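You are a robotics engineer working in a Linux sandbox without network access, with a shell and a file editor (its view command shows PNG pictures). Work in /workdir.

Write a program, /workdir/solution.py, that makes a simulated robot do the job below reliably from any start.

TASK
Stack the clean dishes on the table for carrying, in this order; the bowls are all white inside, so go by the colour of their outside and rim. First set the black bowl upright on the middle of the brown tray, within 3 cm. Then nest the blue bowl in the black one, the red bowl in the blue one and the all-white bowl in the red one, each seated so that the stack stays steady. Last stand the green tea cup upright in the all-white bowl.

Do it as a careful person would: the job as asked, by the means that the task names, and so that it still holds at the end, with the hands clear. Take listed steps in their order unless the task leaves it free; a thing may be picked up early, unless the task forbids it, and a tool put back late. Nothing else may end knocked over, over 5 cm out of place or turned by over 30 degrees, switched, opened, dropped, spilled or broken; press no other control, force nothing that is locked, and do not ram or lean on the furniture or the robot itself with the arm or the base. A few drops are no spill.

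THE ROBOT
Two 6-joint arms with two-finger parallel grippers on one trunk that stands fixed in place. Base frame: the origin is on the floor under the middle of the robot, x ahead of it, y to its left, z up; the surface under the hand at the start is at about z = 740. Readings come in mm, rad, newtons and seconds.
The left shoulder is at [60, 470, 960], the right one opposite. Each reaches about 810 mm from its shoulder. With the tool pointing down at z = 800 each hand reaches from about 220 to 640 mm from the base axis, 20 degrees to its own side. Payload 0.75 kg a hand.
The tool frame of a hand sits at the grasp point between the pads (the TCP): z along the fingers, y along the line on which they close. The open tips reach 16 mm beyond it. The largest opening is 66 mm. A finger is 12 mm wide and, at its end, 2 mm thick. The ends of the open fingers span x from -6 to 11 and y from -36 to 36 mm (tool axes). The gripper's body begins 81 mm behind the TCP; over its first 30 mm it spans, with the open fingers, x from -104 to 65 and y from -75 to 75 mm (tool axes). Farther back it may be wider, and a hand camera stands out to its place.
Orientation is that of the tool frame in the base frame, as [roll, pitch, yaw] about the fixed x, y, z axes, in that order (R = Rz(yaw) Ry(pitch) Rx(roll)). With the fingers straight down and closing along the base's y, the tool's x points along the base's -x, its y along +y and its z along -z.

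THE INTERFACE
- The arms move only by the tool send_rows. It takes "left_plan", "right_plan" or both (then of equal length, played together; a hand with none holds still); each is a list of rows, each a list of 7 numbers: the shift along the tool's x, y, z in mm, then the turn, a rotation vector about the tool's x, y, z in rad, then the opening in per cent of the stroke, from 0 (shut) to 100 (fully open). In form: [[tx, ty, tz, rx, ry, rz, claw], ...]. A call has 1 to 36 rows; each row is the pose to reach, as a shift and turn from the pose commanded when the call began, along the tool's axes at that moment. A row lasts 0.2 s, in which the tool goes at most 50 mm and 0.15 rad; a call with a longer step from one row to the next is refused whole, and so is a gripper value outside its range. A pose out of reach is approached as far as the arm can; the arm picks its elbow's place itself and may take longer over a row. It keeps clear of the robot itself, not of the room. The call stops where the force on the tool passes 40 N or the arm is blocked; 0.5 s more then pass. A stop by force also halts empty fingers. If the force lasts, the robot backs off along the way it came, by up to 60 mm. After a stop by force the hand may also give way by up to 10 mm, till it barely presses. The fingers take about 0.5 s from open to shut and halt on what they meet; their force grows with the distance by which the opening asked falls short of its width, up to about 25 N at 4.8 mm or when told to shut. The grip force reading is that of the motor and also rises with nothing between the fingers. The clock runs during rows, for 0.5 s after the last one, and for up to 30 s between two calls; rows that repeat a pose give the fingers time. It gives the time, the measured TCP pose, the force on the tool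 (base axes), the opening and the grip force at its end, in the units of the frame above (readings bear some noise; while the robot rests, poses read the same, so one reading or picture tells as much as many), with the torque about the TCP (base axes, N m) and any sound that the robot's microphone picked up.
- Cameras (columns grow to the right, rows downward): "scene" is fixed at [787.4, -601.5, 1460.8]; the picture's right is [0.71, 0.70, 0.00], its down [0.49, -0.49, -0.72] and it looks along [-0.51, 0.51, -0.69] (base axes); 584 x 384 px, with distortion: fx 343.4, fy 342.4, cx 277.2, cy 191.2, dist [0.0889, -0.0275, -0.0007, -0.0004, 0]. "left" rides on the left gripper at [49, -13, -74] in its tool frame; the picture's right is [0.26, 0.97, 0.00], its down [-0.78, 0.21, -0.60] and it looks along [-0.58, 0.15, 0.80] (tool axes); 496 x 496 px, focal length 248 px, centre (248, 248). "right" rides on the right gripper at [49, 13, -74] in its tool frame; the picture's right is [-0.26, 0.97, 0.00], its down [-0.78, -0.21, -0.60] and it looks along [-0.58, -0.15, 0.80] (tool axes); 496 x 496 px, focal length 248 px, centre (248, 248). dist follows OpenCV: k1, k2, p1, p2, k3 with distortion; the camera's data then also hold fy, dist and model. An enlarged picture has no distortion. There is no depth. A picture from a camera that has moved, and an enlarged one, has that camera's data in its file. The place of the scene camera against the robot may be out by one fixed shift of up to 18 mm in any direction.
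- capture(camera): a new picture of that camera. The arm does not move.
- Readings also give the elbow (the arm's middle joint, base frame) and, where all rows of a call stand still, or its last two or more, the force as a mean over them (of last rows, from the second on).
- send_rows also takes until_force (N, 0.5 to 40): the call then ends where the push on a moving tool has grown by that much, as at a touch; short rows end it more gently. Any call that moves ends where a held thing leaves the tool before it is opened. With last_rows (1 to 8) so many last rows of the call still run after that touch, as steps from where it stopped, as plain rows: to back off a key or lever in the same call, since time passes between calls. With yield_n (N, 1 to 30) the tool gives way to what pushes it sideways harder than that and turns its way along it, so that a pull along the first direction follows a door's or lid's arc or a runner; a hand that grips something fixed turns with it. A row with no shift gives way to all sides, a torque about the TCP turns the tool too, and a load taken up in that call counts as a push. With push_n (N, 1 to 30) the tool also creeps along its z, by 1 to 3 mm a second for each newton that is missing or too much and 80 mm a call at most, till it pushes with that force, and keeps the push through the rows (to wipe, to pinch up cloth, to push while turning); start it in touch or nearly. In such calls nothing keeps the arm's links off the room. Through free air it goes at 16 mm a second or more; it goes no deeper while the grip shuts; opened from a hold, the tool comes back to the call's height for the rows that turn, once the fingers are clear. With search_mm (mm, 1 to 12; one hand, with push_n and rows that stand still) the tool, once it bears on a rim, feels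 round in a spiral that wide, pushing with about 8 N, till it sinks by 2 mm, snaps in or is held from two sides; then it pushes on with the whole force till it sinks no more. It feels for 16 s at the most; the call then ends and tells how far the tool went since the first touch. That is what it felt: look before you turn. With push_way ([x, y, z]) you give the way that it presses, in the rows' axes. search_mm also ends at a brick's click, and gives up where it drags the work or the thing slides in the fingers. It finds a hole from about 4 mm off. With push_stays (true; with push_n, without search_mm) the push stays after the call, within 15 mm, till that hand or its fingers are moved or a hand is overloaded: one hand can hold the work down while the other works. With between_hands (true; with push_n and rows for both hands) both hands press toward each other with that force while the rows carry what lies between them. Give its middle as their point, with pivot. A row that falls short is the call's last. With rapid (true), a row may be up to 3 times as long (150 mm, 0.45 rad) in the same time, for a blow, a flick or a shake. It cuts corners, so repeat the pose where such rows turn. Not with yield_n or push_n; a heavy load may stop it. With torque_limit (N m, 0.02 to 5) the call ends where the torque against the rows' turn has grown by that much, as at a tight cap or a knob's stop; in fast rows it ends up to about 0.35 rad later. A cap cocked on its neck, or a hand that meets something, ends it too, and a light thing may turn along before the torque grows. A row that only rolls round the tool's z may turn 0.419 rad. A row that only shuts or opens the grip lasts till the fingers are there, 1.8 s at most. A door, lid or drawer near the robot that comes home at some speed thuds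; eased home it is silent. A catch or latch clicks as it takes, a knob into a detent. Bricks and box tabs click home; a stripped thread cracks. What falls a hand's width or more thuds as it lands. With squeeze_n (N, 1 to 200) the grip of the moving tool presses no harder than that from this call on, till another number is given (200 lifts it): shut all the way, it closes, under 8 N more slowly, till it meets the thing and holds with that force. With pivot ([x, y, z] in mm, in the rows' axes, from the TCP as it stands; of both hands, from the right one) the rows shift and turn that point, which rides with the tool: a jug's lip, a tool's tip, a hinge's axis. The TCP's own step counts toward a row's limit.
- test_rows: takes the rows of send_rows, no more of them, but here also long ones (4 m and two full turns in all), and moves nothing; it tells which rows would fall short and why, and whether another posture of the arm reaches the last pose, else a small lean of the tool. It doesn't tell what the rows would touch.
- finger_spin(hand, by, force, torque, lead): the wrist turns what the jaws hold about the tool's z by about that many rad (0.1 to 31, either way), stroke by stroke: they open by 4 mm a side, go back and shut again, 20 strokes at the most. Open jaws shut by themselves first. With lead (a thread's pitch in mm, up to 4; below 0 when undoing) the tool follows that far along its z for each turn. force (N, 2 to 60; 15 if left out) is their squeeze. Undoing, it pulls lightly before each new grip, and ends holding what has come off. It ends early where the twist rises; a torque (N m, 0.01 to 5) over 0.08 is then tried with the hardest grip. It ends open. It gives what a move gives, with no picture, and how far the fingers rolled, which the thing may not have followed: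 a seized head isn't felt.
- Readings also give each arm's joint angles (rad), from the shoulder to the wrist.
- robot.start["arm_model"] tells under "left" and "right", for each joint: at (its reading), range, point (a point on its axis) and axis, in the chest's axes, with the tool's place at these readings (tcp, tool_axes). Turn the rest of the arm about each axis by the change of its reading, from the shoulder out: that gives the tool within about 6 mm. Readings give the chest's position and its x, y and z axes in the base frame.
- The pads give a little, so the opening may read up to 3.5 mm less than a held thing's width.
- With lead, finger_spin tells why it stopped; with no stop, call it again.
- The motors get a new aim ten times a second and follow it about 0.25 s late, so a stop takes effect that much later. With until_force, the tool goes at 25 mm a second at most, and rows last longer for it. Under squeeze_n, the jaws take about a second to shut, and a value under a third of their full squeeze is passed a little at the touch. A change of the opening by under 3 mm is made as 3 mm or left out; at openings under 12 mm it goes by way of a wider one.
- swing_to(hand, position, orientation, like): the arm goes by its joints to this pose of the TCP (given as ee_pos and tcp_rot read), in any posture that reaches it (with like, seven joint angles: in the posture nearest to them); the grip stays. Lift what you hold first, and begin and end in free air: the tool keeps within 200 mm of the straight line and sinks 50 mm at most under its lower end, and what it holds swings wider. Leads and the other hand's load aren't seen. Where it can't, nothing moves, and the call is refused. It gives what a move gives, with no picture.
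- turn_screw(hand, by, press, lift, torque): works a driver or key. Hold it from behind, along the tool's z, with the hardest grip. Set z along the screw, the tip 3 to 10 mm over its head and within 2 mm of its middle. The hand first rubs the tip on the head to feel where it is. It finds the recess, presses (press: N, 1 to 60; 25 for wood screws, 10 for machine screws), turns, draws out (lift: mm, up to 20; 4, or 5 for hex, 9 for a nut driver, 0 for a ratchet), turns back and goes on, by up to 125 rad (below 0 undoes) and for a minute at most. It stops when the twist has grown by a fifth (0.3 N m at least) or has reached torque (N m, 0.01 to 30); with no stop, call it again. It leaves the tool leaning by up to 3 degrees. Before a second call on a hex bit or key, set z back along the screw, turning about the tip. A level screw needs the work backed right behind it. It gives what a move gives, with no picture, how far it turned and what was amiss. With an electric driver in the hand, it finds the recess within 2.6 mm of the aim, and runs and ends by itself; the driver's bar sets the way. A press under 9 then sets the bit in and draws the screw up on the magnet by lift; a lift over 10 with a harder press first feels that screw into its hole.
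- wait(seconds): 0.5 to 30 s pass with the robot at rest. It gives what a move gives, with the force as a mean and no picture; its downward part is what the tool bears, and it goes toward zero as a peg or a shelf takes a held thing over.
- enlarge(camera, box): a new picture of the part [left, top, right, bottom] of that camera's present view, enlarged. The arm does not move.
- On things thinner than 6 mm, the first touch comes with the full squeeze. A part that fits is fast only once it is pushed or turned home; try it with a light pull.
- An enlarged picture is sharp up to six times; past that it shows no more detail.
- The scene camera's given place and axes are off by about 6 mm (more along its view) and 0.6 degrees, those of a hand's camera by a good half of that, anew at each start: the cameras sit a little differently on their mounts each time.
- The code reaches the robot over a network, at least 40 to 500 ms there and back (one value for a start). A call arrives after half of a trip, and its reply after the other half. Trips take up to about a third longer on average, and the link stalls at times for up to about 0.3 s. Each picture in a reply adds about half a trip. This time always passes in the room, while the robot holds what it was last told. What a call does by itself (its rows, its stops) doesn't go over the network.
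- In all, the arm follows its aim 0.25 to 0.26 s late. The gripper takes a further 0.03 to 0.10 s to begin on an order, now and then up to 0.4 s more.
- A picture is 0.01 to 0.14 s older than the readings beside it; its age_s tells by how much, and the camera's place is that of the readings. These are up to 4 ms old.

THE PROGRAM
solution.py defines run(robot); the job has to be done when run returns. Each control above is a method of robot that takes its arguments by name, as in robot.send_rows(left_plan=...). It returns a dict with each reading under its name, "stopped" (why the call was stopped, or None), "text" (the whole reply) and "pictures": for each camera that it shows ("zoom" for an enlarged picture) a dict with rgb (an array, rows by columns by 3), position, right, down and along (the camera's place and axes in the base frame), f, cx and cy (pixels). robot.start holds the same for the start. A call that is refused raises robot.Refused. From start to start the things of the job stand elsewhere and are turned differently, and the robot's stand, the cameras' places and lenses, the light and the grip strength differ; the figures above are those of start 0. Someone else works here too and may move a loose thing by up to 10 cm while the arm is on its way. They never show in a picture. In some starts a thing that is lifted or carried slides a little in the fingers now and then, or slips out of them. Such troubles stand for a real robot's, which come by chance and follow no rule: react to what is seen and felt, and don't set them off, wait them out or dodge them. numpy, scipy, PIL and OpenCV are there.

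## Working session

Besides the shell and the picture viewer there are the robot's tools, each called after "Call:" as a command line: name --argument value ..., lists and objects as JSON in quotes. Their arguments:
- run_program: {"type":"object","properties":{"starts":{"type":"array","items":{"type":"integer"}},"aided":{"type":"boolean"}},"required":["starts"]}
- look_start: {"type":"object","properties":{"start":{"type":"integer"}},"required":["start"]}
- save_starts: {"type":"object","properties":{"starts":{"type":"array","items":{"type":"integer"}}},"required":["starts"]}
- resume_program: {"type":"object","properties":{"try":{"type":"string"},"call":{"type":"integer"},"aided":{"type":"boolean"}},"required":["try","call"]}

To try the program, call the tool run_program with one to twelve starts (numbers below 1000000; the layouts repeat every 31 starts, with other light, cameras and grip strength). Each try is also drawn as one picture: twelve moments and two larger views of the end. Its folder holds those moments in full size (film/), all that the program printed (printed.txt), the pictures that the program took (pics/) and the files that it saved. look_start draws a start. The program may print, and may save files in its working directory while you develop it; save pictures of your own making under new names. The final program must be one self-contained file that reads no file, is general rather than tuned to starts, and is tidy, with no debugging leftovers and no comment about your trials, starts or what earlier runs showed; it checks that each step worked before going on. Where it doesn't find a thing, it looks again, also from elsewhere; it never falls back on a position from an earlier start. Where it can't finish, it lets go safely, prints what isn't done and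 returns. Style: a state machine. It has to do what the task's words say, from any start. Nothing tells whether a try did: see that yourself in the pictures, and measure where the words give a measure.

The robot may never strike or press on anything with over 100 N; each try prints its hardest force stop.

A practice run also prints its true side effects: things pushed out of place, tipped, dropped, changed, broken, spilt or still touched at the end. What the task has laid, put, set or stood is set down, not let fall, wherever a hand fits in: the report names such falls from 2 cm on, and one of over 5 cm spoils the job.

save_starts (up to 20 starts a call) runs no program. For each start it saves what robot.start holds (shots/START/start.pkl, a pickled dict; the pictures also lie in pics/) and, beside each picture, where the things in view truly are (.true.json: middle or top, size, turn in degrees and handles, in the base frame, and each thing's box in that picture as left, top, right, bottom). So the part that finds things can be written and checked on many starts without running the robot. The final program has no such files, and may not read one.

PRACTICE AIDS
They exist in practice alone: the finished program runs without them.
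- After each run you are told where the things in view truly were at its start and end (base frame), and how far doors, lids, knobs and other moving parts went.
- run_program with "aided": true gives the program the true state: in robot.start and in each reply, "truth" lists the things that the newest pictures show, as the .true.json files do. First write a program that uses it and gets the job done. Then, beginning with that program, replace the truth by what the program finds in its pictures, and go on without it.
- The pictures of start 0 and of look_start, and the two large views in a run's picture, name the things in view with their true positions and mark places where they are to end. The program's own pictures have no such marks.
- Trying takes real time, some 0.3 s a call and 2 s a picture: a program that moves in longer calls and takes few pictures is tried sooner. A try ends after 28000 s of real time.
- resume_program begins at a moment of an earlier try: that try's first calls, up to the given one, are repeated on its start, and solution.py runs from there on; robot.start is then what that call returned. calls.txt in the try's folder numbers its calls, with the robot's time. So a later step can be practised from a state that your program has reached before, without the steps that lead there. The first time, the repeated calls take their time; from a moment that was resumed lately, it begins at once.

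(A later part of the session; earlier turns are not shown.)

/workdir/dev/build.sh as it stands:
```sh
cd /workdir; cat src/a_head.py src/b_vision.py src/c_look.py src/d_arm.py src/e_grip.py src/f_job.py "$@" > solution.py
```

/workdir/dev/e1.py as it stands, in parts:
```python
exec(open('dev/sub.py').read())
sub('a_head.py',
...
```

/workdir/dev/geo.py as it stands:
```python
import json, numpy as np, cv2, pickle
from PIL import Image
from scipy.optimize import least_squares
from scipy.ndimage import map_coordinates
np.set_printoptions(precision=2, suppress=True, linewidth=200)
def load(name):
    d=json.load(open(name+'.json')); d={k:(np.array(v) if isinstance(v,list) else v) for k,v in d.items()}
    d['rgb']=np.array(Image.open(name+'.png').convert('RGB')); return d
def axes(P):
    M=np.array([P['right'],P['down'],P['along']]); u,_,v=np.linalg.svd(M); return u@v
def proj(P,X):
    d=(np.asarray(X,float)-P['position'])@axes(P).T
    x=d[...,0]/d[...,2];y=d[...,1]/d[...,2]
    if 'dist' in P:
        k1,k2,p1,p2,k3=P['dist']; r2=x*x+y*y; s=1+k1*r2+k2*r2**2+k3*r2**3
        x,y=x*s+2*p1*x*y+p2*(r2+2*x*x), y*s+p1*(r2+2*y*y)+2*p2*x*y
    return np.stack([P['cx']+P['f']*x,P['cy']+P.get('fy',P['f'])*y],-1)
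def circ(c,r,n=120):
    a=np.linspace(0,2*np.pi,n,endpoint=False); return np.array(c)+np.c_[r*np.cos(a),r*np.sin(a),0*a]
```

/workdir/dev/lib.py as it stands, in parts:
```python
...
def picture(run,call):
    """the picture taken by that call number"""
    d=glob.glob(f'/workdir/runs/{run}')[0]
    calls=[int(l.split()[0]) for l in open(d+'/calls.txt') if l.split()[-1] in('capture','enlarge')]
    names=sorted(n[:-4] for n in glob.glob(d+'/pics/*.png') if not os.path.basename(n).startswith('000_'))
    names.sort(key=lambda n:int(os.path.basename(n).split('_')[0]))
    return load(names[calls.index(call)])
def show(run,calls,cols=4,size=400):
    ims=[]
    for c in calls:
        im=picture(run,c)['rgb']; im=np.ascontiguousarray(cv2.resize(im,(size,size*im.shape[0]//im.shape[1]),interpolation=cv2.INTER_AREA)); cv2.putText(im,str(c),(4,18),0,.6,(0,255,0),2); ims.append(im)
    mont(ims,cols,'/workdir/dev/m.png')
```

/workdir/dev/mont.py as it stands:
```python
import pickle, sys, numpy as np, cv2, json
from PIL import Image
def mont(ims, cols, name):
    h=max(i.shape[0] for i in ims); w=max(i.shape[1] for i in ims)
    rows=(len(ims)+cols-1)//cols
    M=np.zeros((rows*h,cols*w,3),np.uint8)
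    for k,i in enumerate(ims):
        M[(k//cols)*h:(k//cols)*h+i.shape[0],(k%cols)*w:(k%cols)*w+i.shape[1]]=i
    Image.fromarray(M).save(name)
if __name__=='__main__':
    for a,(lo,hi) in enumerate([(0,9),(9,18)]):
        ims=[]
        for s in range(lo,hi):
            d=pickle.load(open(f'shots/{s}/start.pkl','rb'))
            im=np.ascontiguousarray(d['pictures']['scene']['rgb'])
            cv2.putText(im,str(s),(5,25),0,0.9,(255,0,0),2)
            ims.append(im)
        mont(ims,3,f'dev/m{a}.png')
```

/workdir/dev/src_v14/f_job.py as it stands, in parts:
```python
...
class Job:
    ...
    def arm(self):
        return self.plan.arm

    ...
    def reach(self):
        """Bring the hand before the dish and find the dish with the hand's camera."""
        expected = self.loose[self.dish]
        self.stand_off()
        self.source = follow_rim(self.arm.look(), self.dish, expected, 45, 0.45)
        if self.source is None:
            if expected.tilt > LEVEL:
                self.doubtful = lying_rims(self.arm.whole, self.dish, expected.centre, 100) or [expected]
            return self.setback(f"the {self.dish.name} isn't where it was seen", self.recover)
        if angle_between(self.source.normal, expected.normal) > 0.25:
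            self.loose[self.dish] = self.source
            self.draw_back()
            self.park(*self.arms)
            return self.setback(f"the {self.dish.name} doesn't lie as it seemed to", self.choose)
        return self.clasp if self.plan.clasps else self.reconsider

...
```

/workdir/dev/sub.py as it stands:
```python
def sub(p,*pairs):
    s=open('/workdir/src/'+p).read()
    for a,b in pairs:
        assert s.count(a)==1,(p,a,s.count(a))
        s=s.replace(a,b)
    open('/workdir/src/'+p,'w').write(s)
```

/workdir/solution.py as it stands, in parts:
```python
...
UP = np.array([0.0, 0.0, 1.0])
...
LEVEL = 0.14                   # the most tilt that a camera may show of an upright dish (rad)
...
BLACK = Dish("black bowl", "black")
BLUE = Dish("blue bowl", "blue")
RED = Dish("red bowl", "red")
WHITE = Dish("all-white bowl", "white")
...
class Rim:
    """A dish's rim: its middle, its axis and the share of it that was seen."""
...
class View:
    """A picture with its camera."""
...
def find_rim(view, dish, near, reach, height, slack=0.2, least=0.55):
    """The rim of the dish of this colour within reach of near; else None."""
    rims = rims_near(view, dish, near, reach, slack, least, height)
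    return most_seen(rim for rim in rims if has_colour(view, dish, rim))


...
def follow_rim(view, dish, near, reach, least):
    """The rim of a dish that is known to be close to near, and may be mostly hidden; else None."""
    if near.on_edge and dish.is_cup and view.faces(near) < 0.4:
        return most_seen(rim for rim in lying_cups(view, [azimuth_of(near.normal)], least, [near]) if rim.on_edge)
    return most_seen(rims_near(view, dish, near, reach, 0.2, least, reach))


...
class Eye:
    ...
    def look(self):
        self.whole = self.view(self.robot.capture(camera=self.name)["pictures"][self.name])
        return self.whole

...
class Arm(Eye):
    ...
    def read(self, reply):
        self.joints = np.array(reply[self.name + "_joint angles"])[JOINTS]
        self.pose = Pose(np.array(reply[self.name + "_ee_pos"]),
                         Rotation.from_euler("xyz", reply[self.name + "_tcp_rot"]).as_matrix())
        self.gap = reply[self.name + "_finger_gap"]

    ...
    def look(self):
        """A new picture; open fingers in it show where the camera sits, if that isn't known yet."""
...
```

View /workdir/dev/m.png

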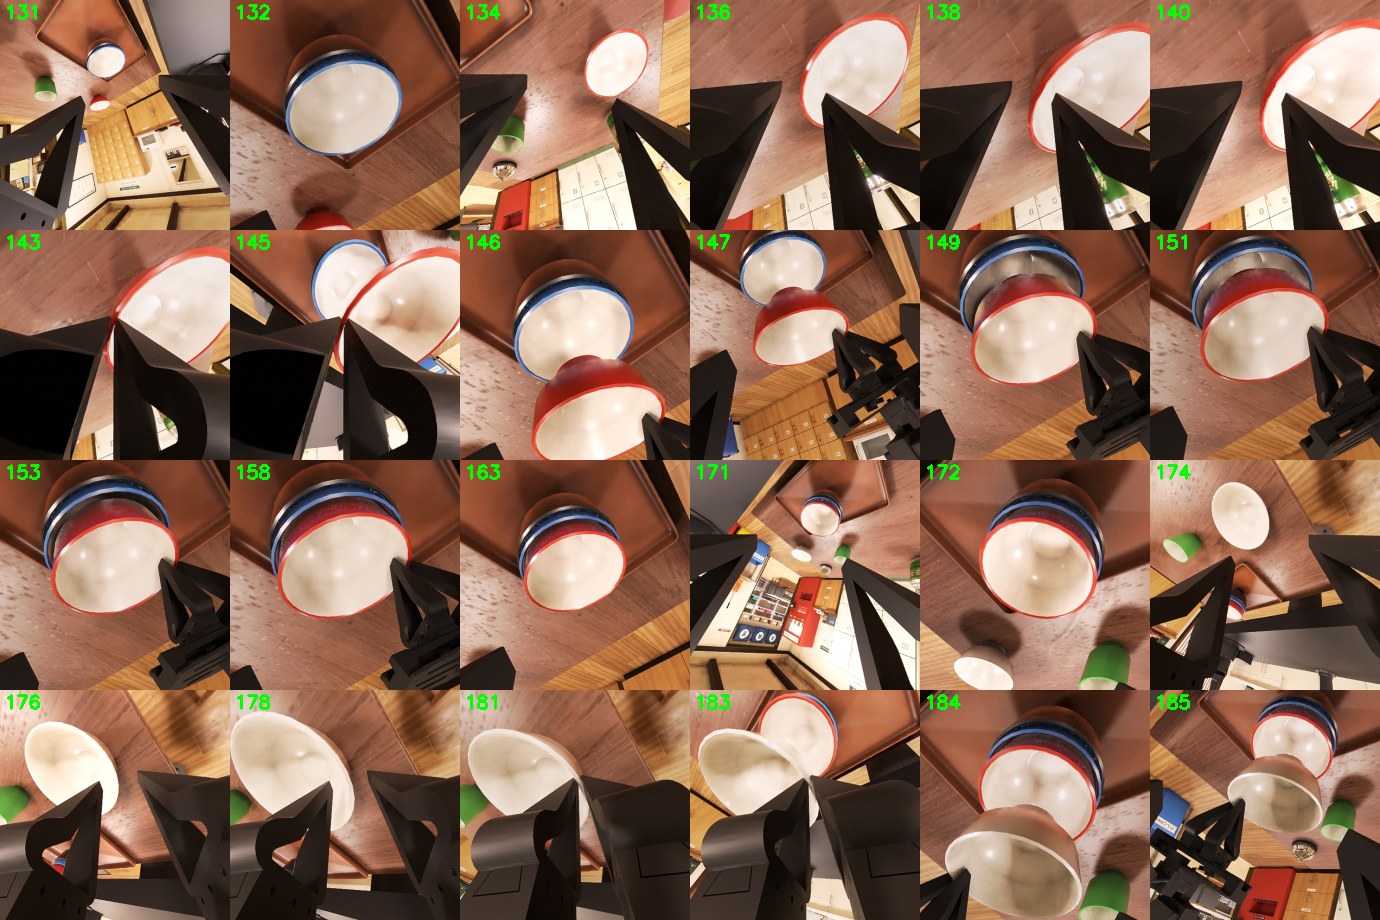

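```bash
cd /workdir && cat > dev/e2.py <<'EOF'
exec(open('dev/sub.py').read())
sub('f_job.py',
('''        self.source = follow_rim(self.arm.look(), self.dish, expected, 45, 0.45)
''','''        self.source = follow_rim(self.arm.look(), self.dish, expected, 45, 0.45)
        if self.source is None and len(self.tried) > 1 and expected.tilt < LEVEL:
            # The scene camera has shown it there anew, so the two cameras may just disagree.
            self.source = find_rim(self.arm.whole, self.dish, expected, 85, 60)
'''))
EOF
python dev/e2.py && cp -r src dev/src_v15 && sh dev/build.sh && python dev/lint.py; awk 'length>120' solution.py; cp solution.py dev/final_v15.py; md5sum solution.py; cat > dev/t95.py <<'EOF'
exec(open('/workdir/dev/lib.py').read())
for c in (116,133,151,169):
    v=View(picture('062_start3030',c)); e=Rim(np.array([285,-236,808.]),UP)
    for d in (BLUE,WHITE,BLACK,RED):
        r=find_rim(v,d,e,85,60); print(c,d.colour,r and (r.centre.round(),round(r.tilt,2),round(r.seen,2)),end=' | ')
    print()
EOF
python dev/t95.py
```

```text
once ['__matmul__']
view {'picture'}
pose {'dish'}
1919
17d7f1996ee3a988eec7efacb4c15cba  solution.py
116 blue (array([ 311., -183.,  825.]), 0.15, 0.72) | 116 white None | 116 black None | 116 red None | 
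133 blue (array([ 304., -176.,  822.]), 0.15, 0.77) | 133 white None | 133 black None | 133 red None | 
151 blue (array([ 292., -178.,  818.]), 0.15, 0.69) | 151 white None | 151 black None | 151 red None | 
169 blue (array([ 261., -198.,  788.]), 0.15, 0.94) | 169 white None | 169 black None | 169 red None | 
```

Call:
run_program --starts '[3032,3033,3034,3035,3036,3037,3038,3039,3040,3041,3042]' --aided false

```text
start 3032: the program ran to its end; ended at 285 s after 206 calls; force stops 0; side effects: none; picture: runs/063_start3032/film.png
truly, at the start (base frame, mm): rice bowl middle [313.0, 231.0, 771.0], turned 78.0 degrees; guest room tray middle [295.0, -40.0, 750.0], turned 88.0 degrees; rice bowl middle [284.0, -338.0, 771.0], turned -60.0 degrees; rice bowl middle [530.0, 189.0, 771.0], turned -116.0 degrees; rice bowl middle [499.0, -210.0, 771.0], turned 81.0 degrees; tea cup middle [654.0, -105.0, 778.0], turned 114.0 degrees
truly, at the end (base frame, mm): rice bowl middle [304.0, -45.0, 775.0], turned -40.0 degrees; guest room tray middle [295.0, -40.0, 750.0], turned 88.0 degrees; rice bowl middle [304.0, -44.0, 795.0], turned 92.0 degrees; rice bowl middle [304.0, -44.0, 809.0], turned -160.0 degrees; rice bowl middle [304.0, -44.0, 831.0], turned -178.0 degrees; tea cup middle [304.0, -43.0, 849.0], turned -159.0 degrees
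Done: the four bowls are nested on the tray and the cup stands in the top one.

start 3033: the program ran to its end; ended at 314 s after 217 calls; force stops 0; side effects: none; picture: runs/063_start3033/film.png
truly, at the start (base frame, mm): rice bowl middle [324.0, 100.0, 771.0], turned 0.0 degrees; guest room tray middle [317.0, -141.0, 750.0], turned -90.0 degrees; rice bowl middle [303.0, -431.0, 771.0], turned 159.0 degrees; rice bowl middle [601.0, 108.0, 771.0], turned 0.0 degrees; rice bowl middle [565.0, -446.0, 771.0], turned 92.0 degrees; tea cup middle [673.0, -186.0, 778.0], turned 117.0 degrees
truly, at the end (base frame, mm): rice bowl middle [317.0, -136.0, 775.0], turned 58.0 degrees; guest room tray middle [317.0, -141.0, 750.0], turned -90.0 degrees; rice bowl middle [317.0, -136.0, 796.0], turned -34.0 degrees; rice bowl middle [317.0, -136.0, 810.0], turned 2.0 degrees; rice bowl middle [317.0, -136.0, 823.0], turned -142.0 degrees; tea cup middle [316.0, -135.0, 841.0], turned -163.0 degrees
Setback: the fingers don't get round the red bowl's rim.
Done: the four bowls are nested on the tray and the cup stands in the top one.

start 3034: the program ran to its end; ended at 274 s after 197 calls; force stops 0; side effects: none; picture: runs/063_start3034/film.png
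truly, at the start (base frame, mm): rice bowl middle [324.0, 195.0, 771.0], turned -76.0 degrees; guest room tray middle [320.0, -52.0, 750.0], turned -98.0 degrees; rice bowl middle [334.0, -368.0, 771.0], turned 6.0 degrees; rice bowl middle [521.0, 103.0, 771.0], turned 97.0 degrees; rice bowl middle [519.0, -319.0, 771.0], turned 161.0 degrees; tea cup middle [560.0, -147.0, 778.0], turned 12.0 degrees
truly, at the end (base frame, mm): rice bowl middle [327.0, -51.0, 775.0], turned -151.0 degrees; guest room tray middle [320.0, -52.0, 750.0], turned -98.0 degrees; rice bowl middle [327.0, -51.0, 788.0], turned 137.0 degrees; rice bowl middle [327.0, -51.0, 801.0], turned 65.0 degrees; rice bowl middle [327.0, -51.0, 820.0], turned -109.0 degrees; tea cup middle [326.0, -49.0, 838.0], turned 68.0 degrees
Done: the four bowls are nested on the tray and the cup stands in the top one.

start 3035: the program ran to its end; ended at 327 s after 215 calls; force stops 0; side effects: none; picture: runs/063_start3035/film.png
truly, at the start (base frame, mm): rice bowl middle [310.0, 406.0, 771.0], turned -57.0 degrees; guest room tray middle [374.0, 150.0, 750.0], turned 11.0 degrees; rice bowl middle [380.0, -151.0, 771.0], turned 6.0 degrees; rice bowl middle [540.0, 444.0, 771.0], turned -68.0 degrees; rice bowl middle [600.0, -74.0, 771.0], turned -75.0 degrees; tea cup middle [675.0, 224.0, 778.0], turned 38.0 degrees
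truly, at the end (base frame, mm): rice bowl middle [377.0, 149.0, 775.0], turned 100.0 degrees; guest room tray middle [374.0, 150.0, 750.0], turned 11.0 degrees; rice bowl middle [377.0, 149.0, 796.0], turned 10.0 degrees; rice bowl middle [377.0, 149.0, 810.0], turned -170.0 degrees; rice bowl middle [377.0, 149.0, 823.0], turned -26.0 degrees; tea cup middle [376.0, 150.0, 841.0], turned -50.0 degrees
Setback: the fingers don't get round the blue bowl's rim.
Done: the four bowls are nested on the tray and the cup stands in the top one.

start 3036: the program ran to its end; ended at 314 s after 199 calls; force stops 0; side effects: none; picture: runs/063_start3036/film.png
truly, at the start (base frame, mm): rice bowl middle [256.0, 313.0, 771.0], turned 3.0 degrees; guest room tray middle [393.0, 32.0, 750.0], turned -18.0 degrees; rice bowl middle [256.0, -203.0, 771.0], turned -23.0 degrees; rice bowl middle [486.0, 322.0, 771.0], turned -40.0 degrees; rice bowl middle [541.0, -243.0, 771.0], turned 7.0 degrees; tea cup middle [639.0, 117.0, 778.0], turned -164.0 degrees
truly, at the end (base frame, mm): rice bowl middle [393.0, 34.0, 775.0], turned 109.0 degrees; guest room tray middle [393.0, 32.0, 750.0], turned -18.0 degrees; rice bowl middle [393.0, 34.0, 788.0], turned -71.0 degrees; rice bowl middle [393.0, 34.0, 801.0], turned -143.0 degrees; rice bowl middle [393.0, 34.0, 815.0], turned 1.0 degrees; tea cup middle [394.0, 34.0, 833.0], turned 87.0 degrees
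Done: the four bowls are nested on the tray and the cup stands in the top one.

start 3037: the program ran to its end; ended at 356 s after 218 calls; force stops 0; side effects: none; picture: runs/063_start3037/film.png
truly, at the start (base frame, mm): rice bowl middle [280.0, 196.0, 771.0], turned 108.0 degrees; guest room tray middle [327.0, -45.0, 750.0], turned -90.0 degrees; rice bowl middle [311.0, -328.0, 771.0], turned -156.0 degrees; rice bowl middle [497.0, 185.0, 771.0], turned -172.0 degrees; rice bowl middle [618.0, -324.0, 771.0], turned 171.0 degrees; tea cup middle [616.0, -82.0, 778.0], turned -167.0 degrees; drink can middle [720.0, 100.0, 801.0], turned -60.0 degrees
truly, at the end (base frame, mm): rice bowl middle [331.0, -48.0, 775.0], turned 28.0 degrees; guest room tray middle [327.0, -45.0, 750.0], turned -90.0 degrees; rice bowl middle [331.0, -48.0, 796.0], turned -31.0 degrees; rice bowl middle [332.0, -48.0, 818.0], turned 134.0 degrees; rice bowl middle [331.0, -48.0, 839.0], turned -139.0 degrees; tea cup middle [331.0, -47.0, 857.0], turned -88.0 degrees
Setback: the fingers don't get round the black bowl's rim.
Done: the four bowls are nested on the tray and the cup stands in the top one.

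start 3038: the program ran to its end; ended at 1900 s after 1237 calls; force stops 0; side effects: none; picture: runs/063_start3038/film.png
truly, at the start (base frame, mm): rice bowl middle [258.0, 183.0, 771.0], turned -6.0 degrees; guest room tray middle [336.0, -81.0, 750.0], turned -87.0 degrees; rice bowl middle [310.0, -345.0, 771.0], turned 21.0 degrees; rice bowl middle [443.0, 195.0, 771.0], turned 141.0 degrees; rice bowl middle [555.0, -348.0, 771.0], turned -180.0 degrees; tea cup middle [595.0, -159.0, 778.0], turned -111.0 degrees; drink can middle [670.0, 150.0, 801.0], turned -60.0 degrees
truly, at the end (base frame, mm): rice bowl middle [332.0, -88.0, 775.0], turned 79.0 degrees; guest room tray middle [336.0, -81.0, 750.0], turned -87.0 degrees; rice bowl middle [332.0, -88.0, 788.0], turned 151.0 degrees; rice bowl middle [443.0, 195.0, 771.0], turned 141.0 degrees; rice bowl middle [555.0, -348.0, 771.0], turned -180.0 degrees; tea cup middle [595.0, -159.0, 778.0], turned -111.0 degrees
Setback: the blue bowl isn't seated.
Setback: the blue bowl can't go straight to its place.
Setback: the blue bowl isn't seated.
Setback: the blue bowl can't go straight to its place.
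Setback: the blue bowl doesn't come in line.
Setback: the blue bowl isn't seated.
Setback: the blue bowl can't go straight to its place.
Setback: the blue bowl isn't seated.
Setback: the blue bowl can't go straight to its place.
Setback: the stack is off the tray's middle.
Setback: a move was stopped (stopped in row 6 (right hand): the held thing left the tool; the commanded pose is now the measured one).
Setback: the blue bowl isn't seated.
Setback: the blue bowl can't go straight to its place.
Setback: the blue bowl isn't seated.
Setback: the blue bowl can't go straight to its place.
Setback: a move was stopped (stopped in row 6 (right hand): the held thing left the tool; the commanded pose is now the measured one).
Setback: the blue bowl isn't seated.
Setback: the blue bowl can't go straight to its place.
Setback: the stack is off the tray's middle.
Setback: the blue bowl can't go straight to its place.
Setback: the stack is off the tray's middle.
Setback: the blue bowl isn't seated.
Setback: the blue bowl can't go straight to its place.
Setback: the blue bowl isn't seated.
Setback: the blue bowl can't go straight to its place.
Setback: a move was stopped (stopped in row 4 (right hand): the held thing left the tool; the commanded pose is now the measured one).
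Not done, as a move was stopped (stopped in row 4 (right hand): the held thing left the tool; the commanded pose is now the measured one): blue bowl, red bowl, all-white bowl, green tea cup not stacked.

start 3039: the program ran to its end; ended at 332 s after 248 calls; force stops 0; side effects: none; picture: runs/063_start3039/film.png
truly, at the start (base frame, mm): rice bowl middle [244.0, 105.0, 771.0], turned -162.0 degrees; guest room tray middle [350.0, -142.0, 750.0], turned -90.0 degrees; rice bowl middle [320.0, -395.0, 771.0], turned 13.0 degrees; rice bowl middle [384.0, 106.0, 771.0], turned 142.0 degrees; rice bowl middle [559.0, -391.0, 771.0], turned 54.0 degrees; tea cup middle [607.0, -228.0, 778.0], turned -8.0 degrees; drink can middle [670.0, 100.0, 801.0], turned -60.0 degrees
truly, at the end (base frame, mm): rice bowl middle [356.0, -144.0, 775.0], turned 149.0 degrees; guest room tray middle [351.0, -141.0, 750.0], turned -90.0 degrees; rice bowl middle [356.0, -143.0, 796.0], turned 134.0 degrees; rice bowl middle [356.0, -143.0, 810.0], turned 134.0 degrees; rice bowl middle [356.0, -144.0, 823.0], turned 134.0 degrees; tea cup middle [356.0, -143.0, 841.0], turned 44.0 degrees
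Done: the four bowls are nested on the tray and the cup stands in the top one.

start 3040: the program ran to its end; ended at 309 s after 217 calls; force stops 0; side effects: none; picture: runs/063_start3040/film.png
truly, at the start (base frame, mm): rice bowl middle [275.0, 237.0, 771.0], turned -141.0 degrees; guest room tray middle [358.0, -52.0, 750.0], turned -94.0 degrees; rice bowl middle [334.0, -349.0, 771.0], turned 76.0 degrees; rice bowl middle [468.0, 229.0, 771.0], turned -143.0 degrees; rice bowl middle [511.0, -300.0, 771.0], turned 75.0 degrees; tea cup middle [620.0, -117.0, 778.0], turned 78.0 degrees; drink can middle [720.0, 150.0, 801.0], turned -60.0 degrees
truly, at the end (base frame, mm): rice bowl middle [362.0, -52.0, 775.0], turned -71.0 degrees; guest room tray middle [358.0, -52.0, 750.0], turned -94.0 degrees; rice bowl middle [362.0, -52.0, 796.0], turned -161.0 degrees; rice bowl middle [362.0, -52.0, 810.0], turned 127.0 degrees; rice bowl middle [362.0, -52.0, 831.0], turned 174.0 degrees; tea cup middle [360.0, -53.0, 848.0], turned 159.0 degrees
Setback: the black bowl is off the tray's middle.
Done: the four bowls are nested on the tray and the cup stands in the top one.

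start 3041: the program ran to its end; ended at 284 s after 203 calls; force stops 0; side effects: none; picture: runs/063_start3041/film.png
truly, at the start (base frame, mm): rice bowl middle [383.0, 276.0, 771.0], turned -100.0 degrees; guest room tray middle [334.0, -58.0, 750.0], turned 100.0 degrees; rice bowl middle [340.0, -295.0, 771.0], turned -90.0 degrees; rice bowl middle [599.0, 120.0, 771.0], turned -90.0 degrees; rice bowl middle [586.0, -216.0, 771.0], turned -4.0 degrees; tea cup middle [561.0, -24.0, 778.0], turned 70.0 degrees
truly, at the end (base frame, mm): rice bowl middle [340.0, -53.0, 775.0], turned 170.0 degrees; guest room tray middle [334.0, -58.0, 750.0], turned 100.0 degrees; rice bowl middle [340.0, -53.0, 794.0], turned -2.0 degrees; rice bowl middle [340.0, -53.0, 814.0], turned -118.0 degrees; rice bowl middle [340.0, -53.0, 833.0], turned 34.0 degrees; tea cup middle [339.0, -51.0, 851.0], turned 140.0 degrees
Done: the four bowls are nested on the tray and the cup stands in the top one.

start 3042: the program ran to its end; ended at 328 s after 208 calls; force stops 0; side effects: none; picture: runs/063_start3042/film.png
truly, at the start (base frame, mm): rice bowl middle [315.0, 346.0, 771.0], turned -174.0 degrees; guest room tray middle [325.0, 47.0, 750.0], turned -93.0 degrees; rice bowl middle [310.0, -235.0, 771.0], turned -79.0 degrees; rice bowl middle [614.0, 279.0, 771.0], turned 131.0 degrees; rice bowl middle [492.0, -206.0, 771.0], turned -20.0 degrees; tea cup middle [576.0, 104.0, 778.0], turned -89.0 degrees
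truly, at the end (base frame, mm): rice bowl middle [326.0, 43.0, 775.0], turned 133.0 degrees; guest room tray middle [325.0, 47.0, 750.0], turned -93.0 degrees; rice bowl middle [326.0, 43.0, 788.0], turned 25.0 degrees; rice bowl middle [326.0, 43.0, 801.0], turned 97.0 degrees; rice bowl middle [326.0, 43.0, 823.0], turned 45.0 degrees; tea cup middle [326.0, 42.0, 841.0], turned 180.0 degrees
Setback: the fingers don't get round the black bowl's rim.
Done: the four bowls are nested on the tray and the cup stands in the top one.
```

```bash
cd /workdir && cat > dev/t96.py <<'EOF'
exec(open('/workdir/dev/lib.py').read())
run='063_start3038'
C=[(int(l.split()[0]),l.split()[-1]) for l in open(f'runs/{run}/calls.txt')]
print(' '.join(f'{c}{k[0]}' for c,k in C[30:130]))
pics=[c for c,k in C if k in('capture','enlarge') and 44<c<112]
print(pics); show(run,pics[:36],6,230)
EOF
python dev/t96.py
```

```text
31s 32s 33s 34s 35e 36s 37s 38s 39s 40c 41e 42e 43e 44e 45e 46e 47e 48e 49e 50c 51e 52e 53e 54e 55e 56e 57e 58e 59e 60e 61s 62c 63e 64s 65c 66s 67c 68s 69c 70s 71s 72c 73s 74s 75c 76e 77e 78s 79e 80s 81e 82s 83s 84s 85s 86e 87s 88s 89s 90s 91e 92s 93c 94e 95e 96e 97e 98e 99e 100e 101e 102e 103e 104s 105c 106s 107c 108s 109c 110s 111c 112s 113s 114c 115s 116c 117s 118s 119s 120s 121s 122s 123s 124s 125s 126s 127s 128s 129c 130e
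[45, 46, 47, 48, 49, 50, 51, 52, 53, 54, 55, 56, 57, 58, 59, 60, 62, 63, 65, 67, 69, 72, 75, 76, 77, 79, 81, 86, 91, 93, 94, 95, 96, 97, 98, 99, 100, 101, 102, 103, 105, 107, 109, 111]
```

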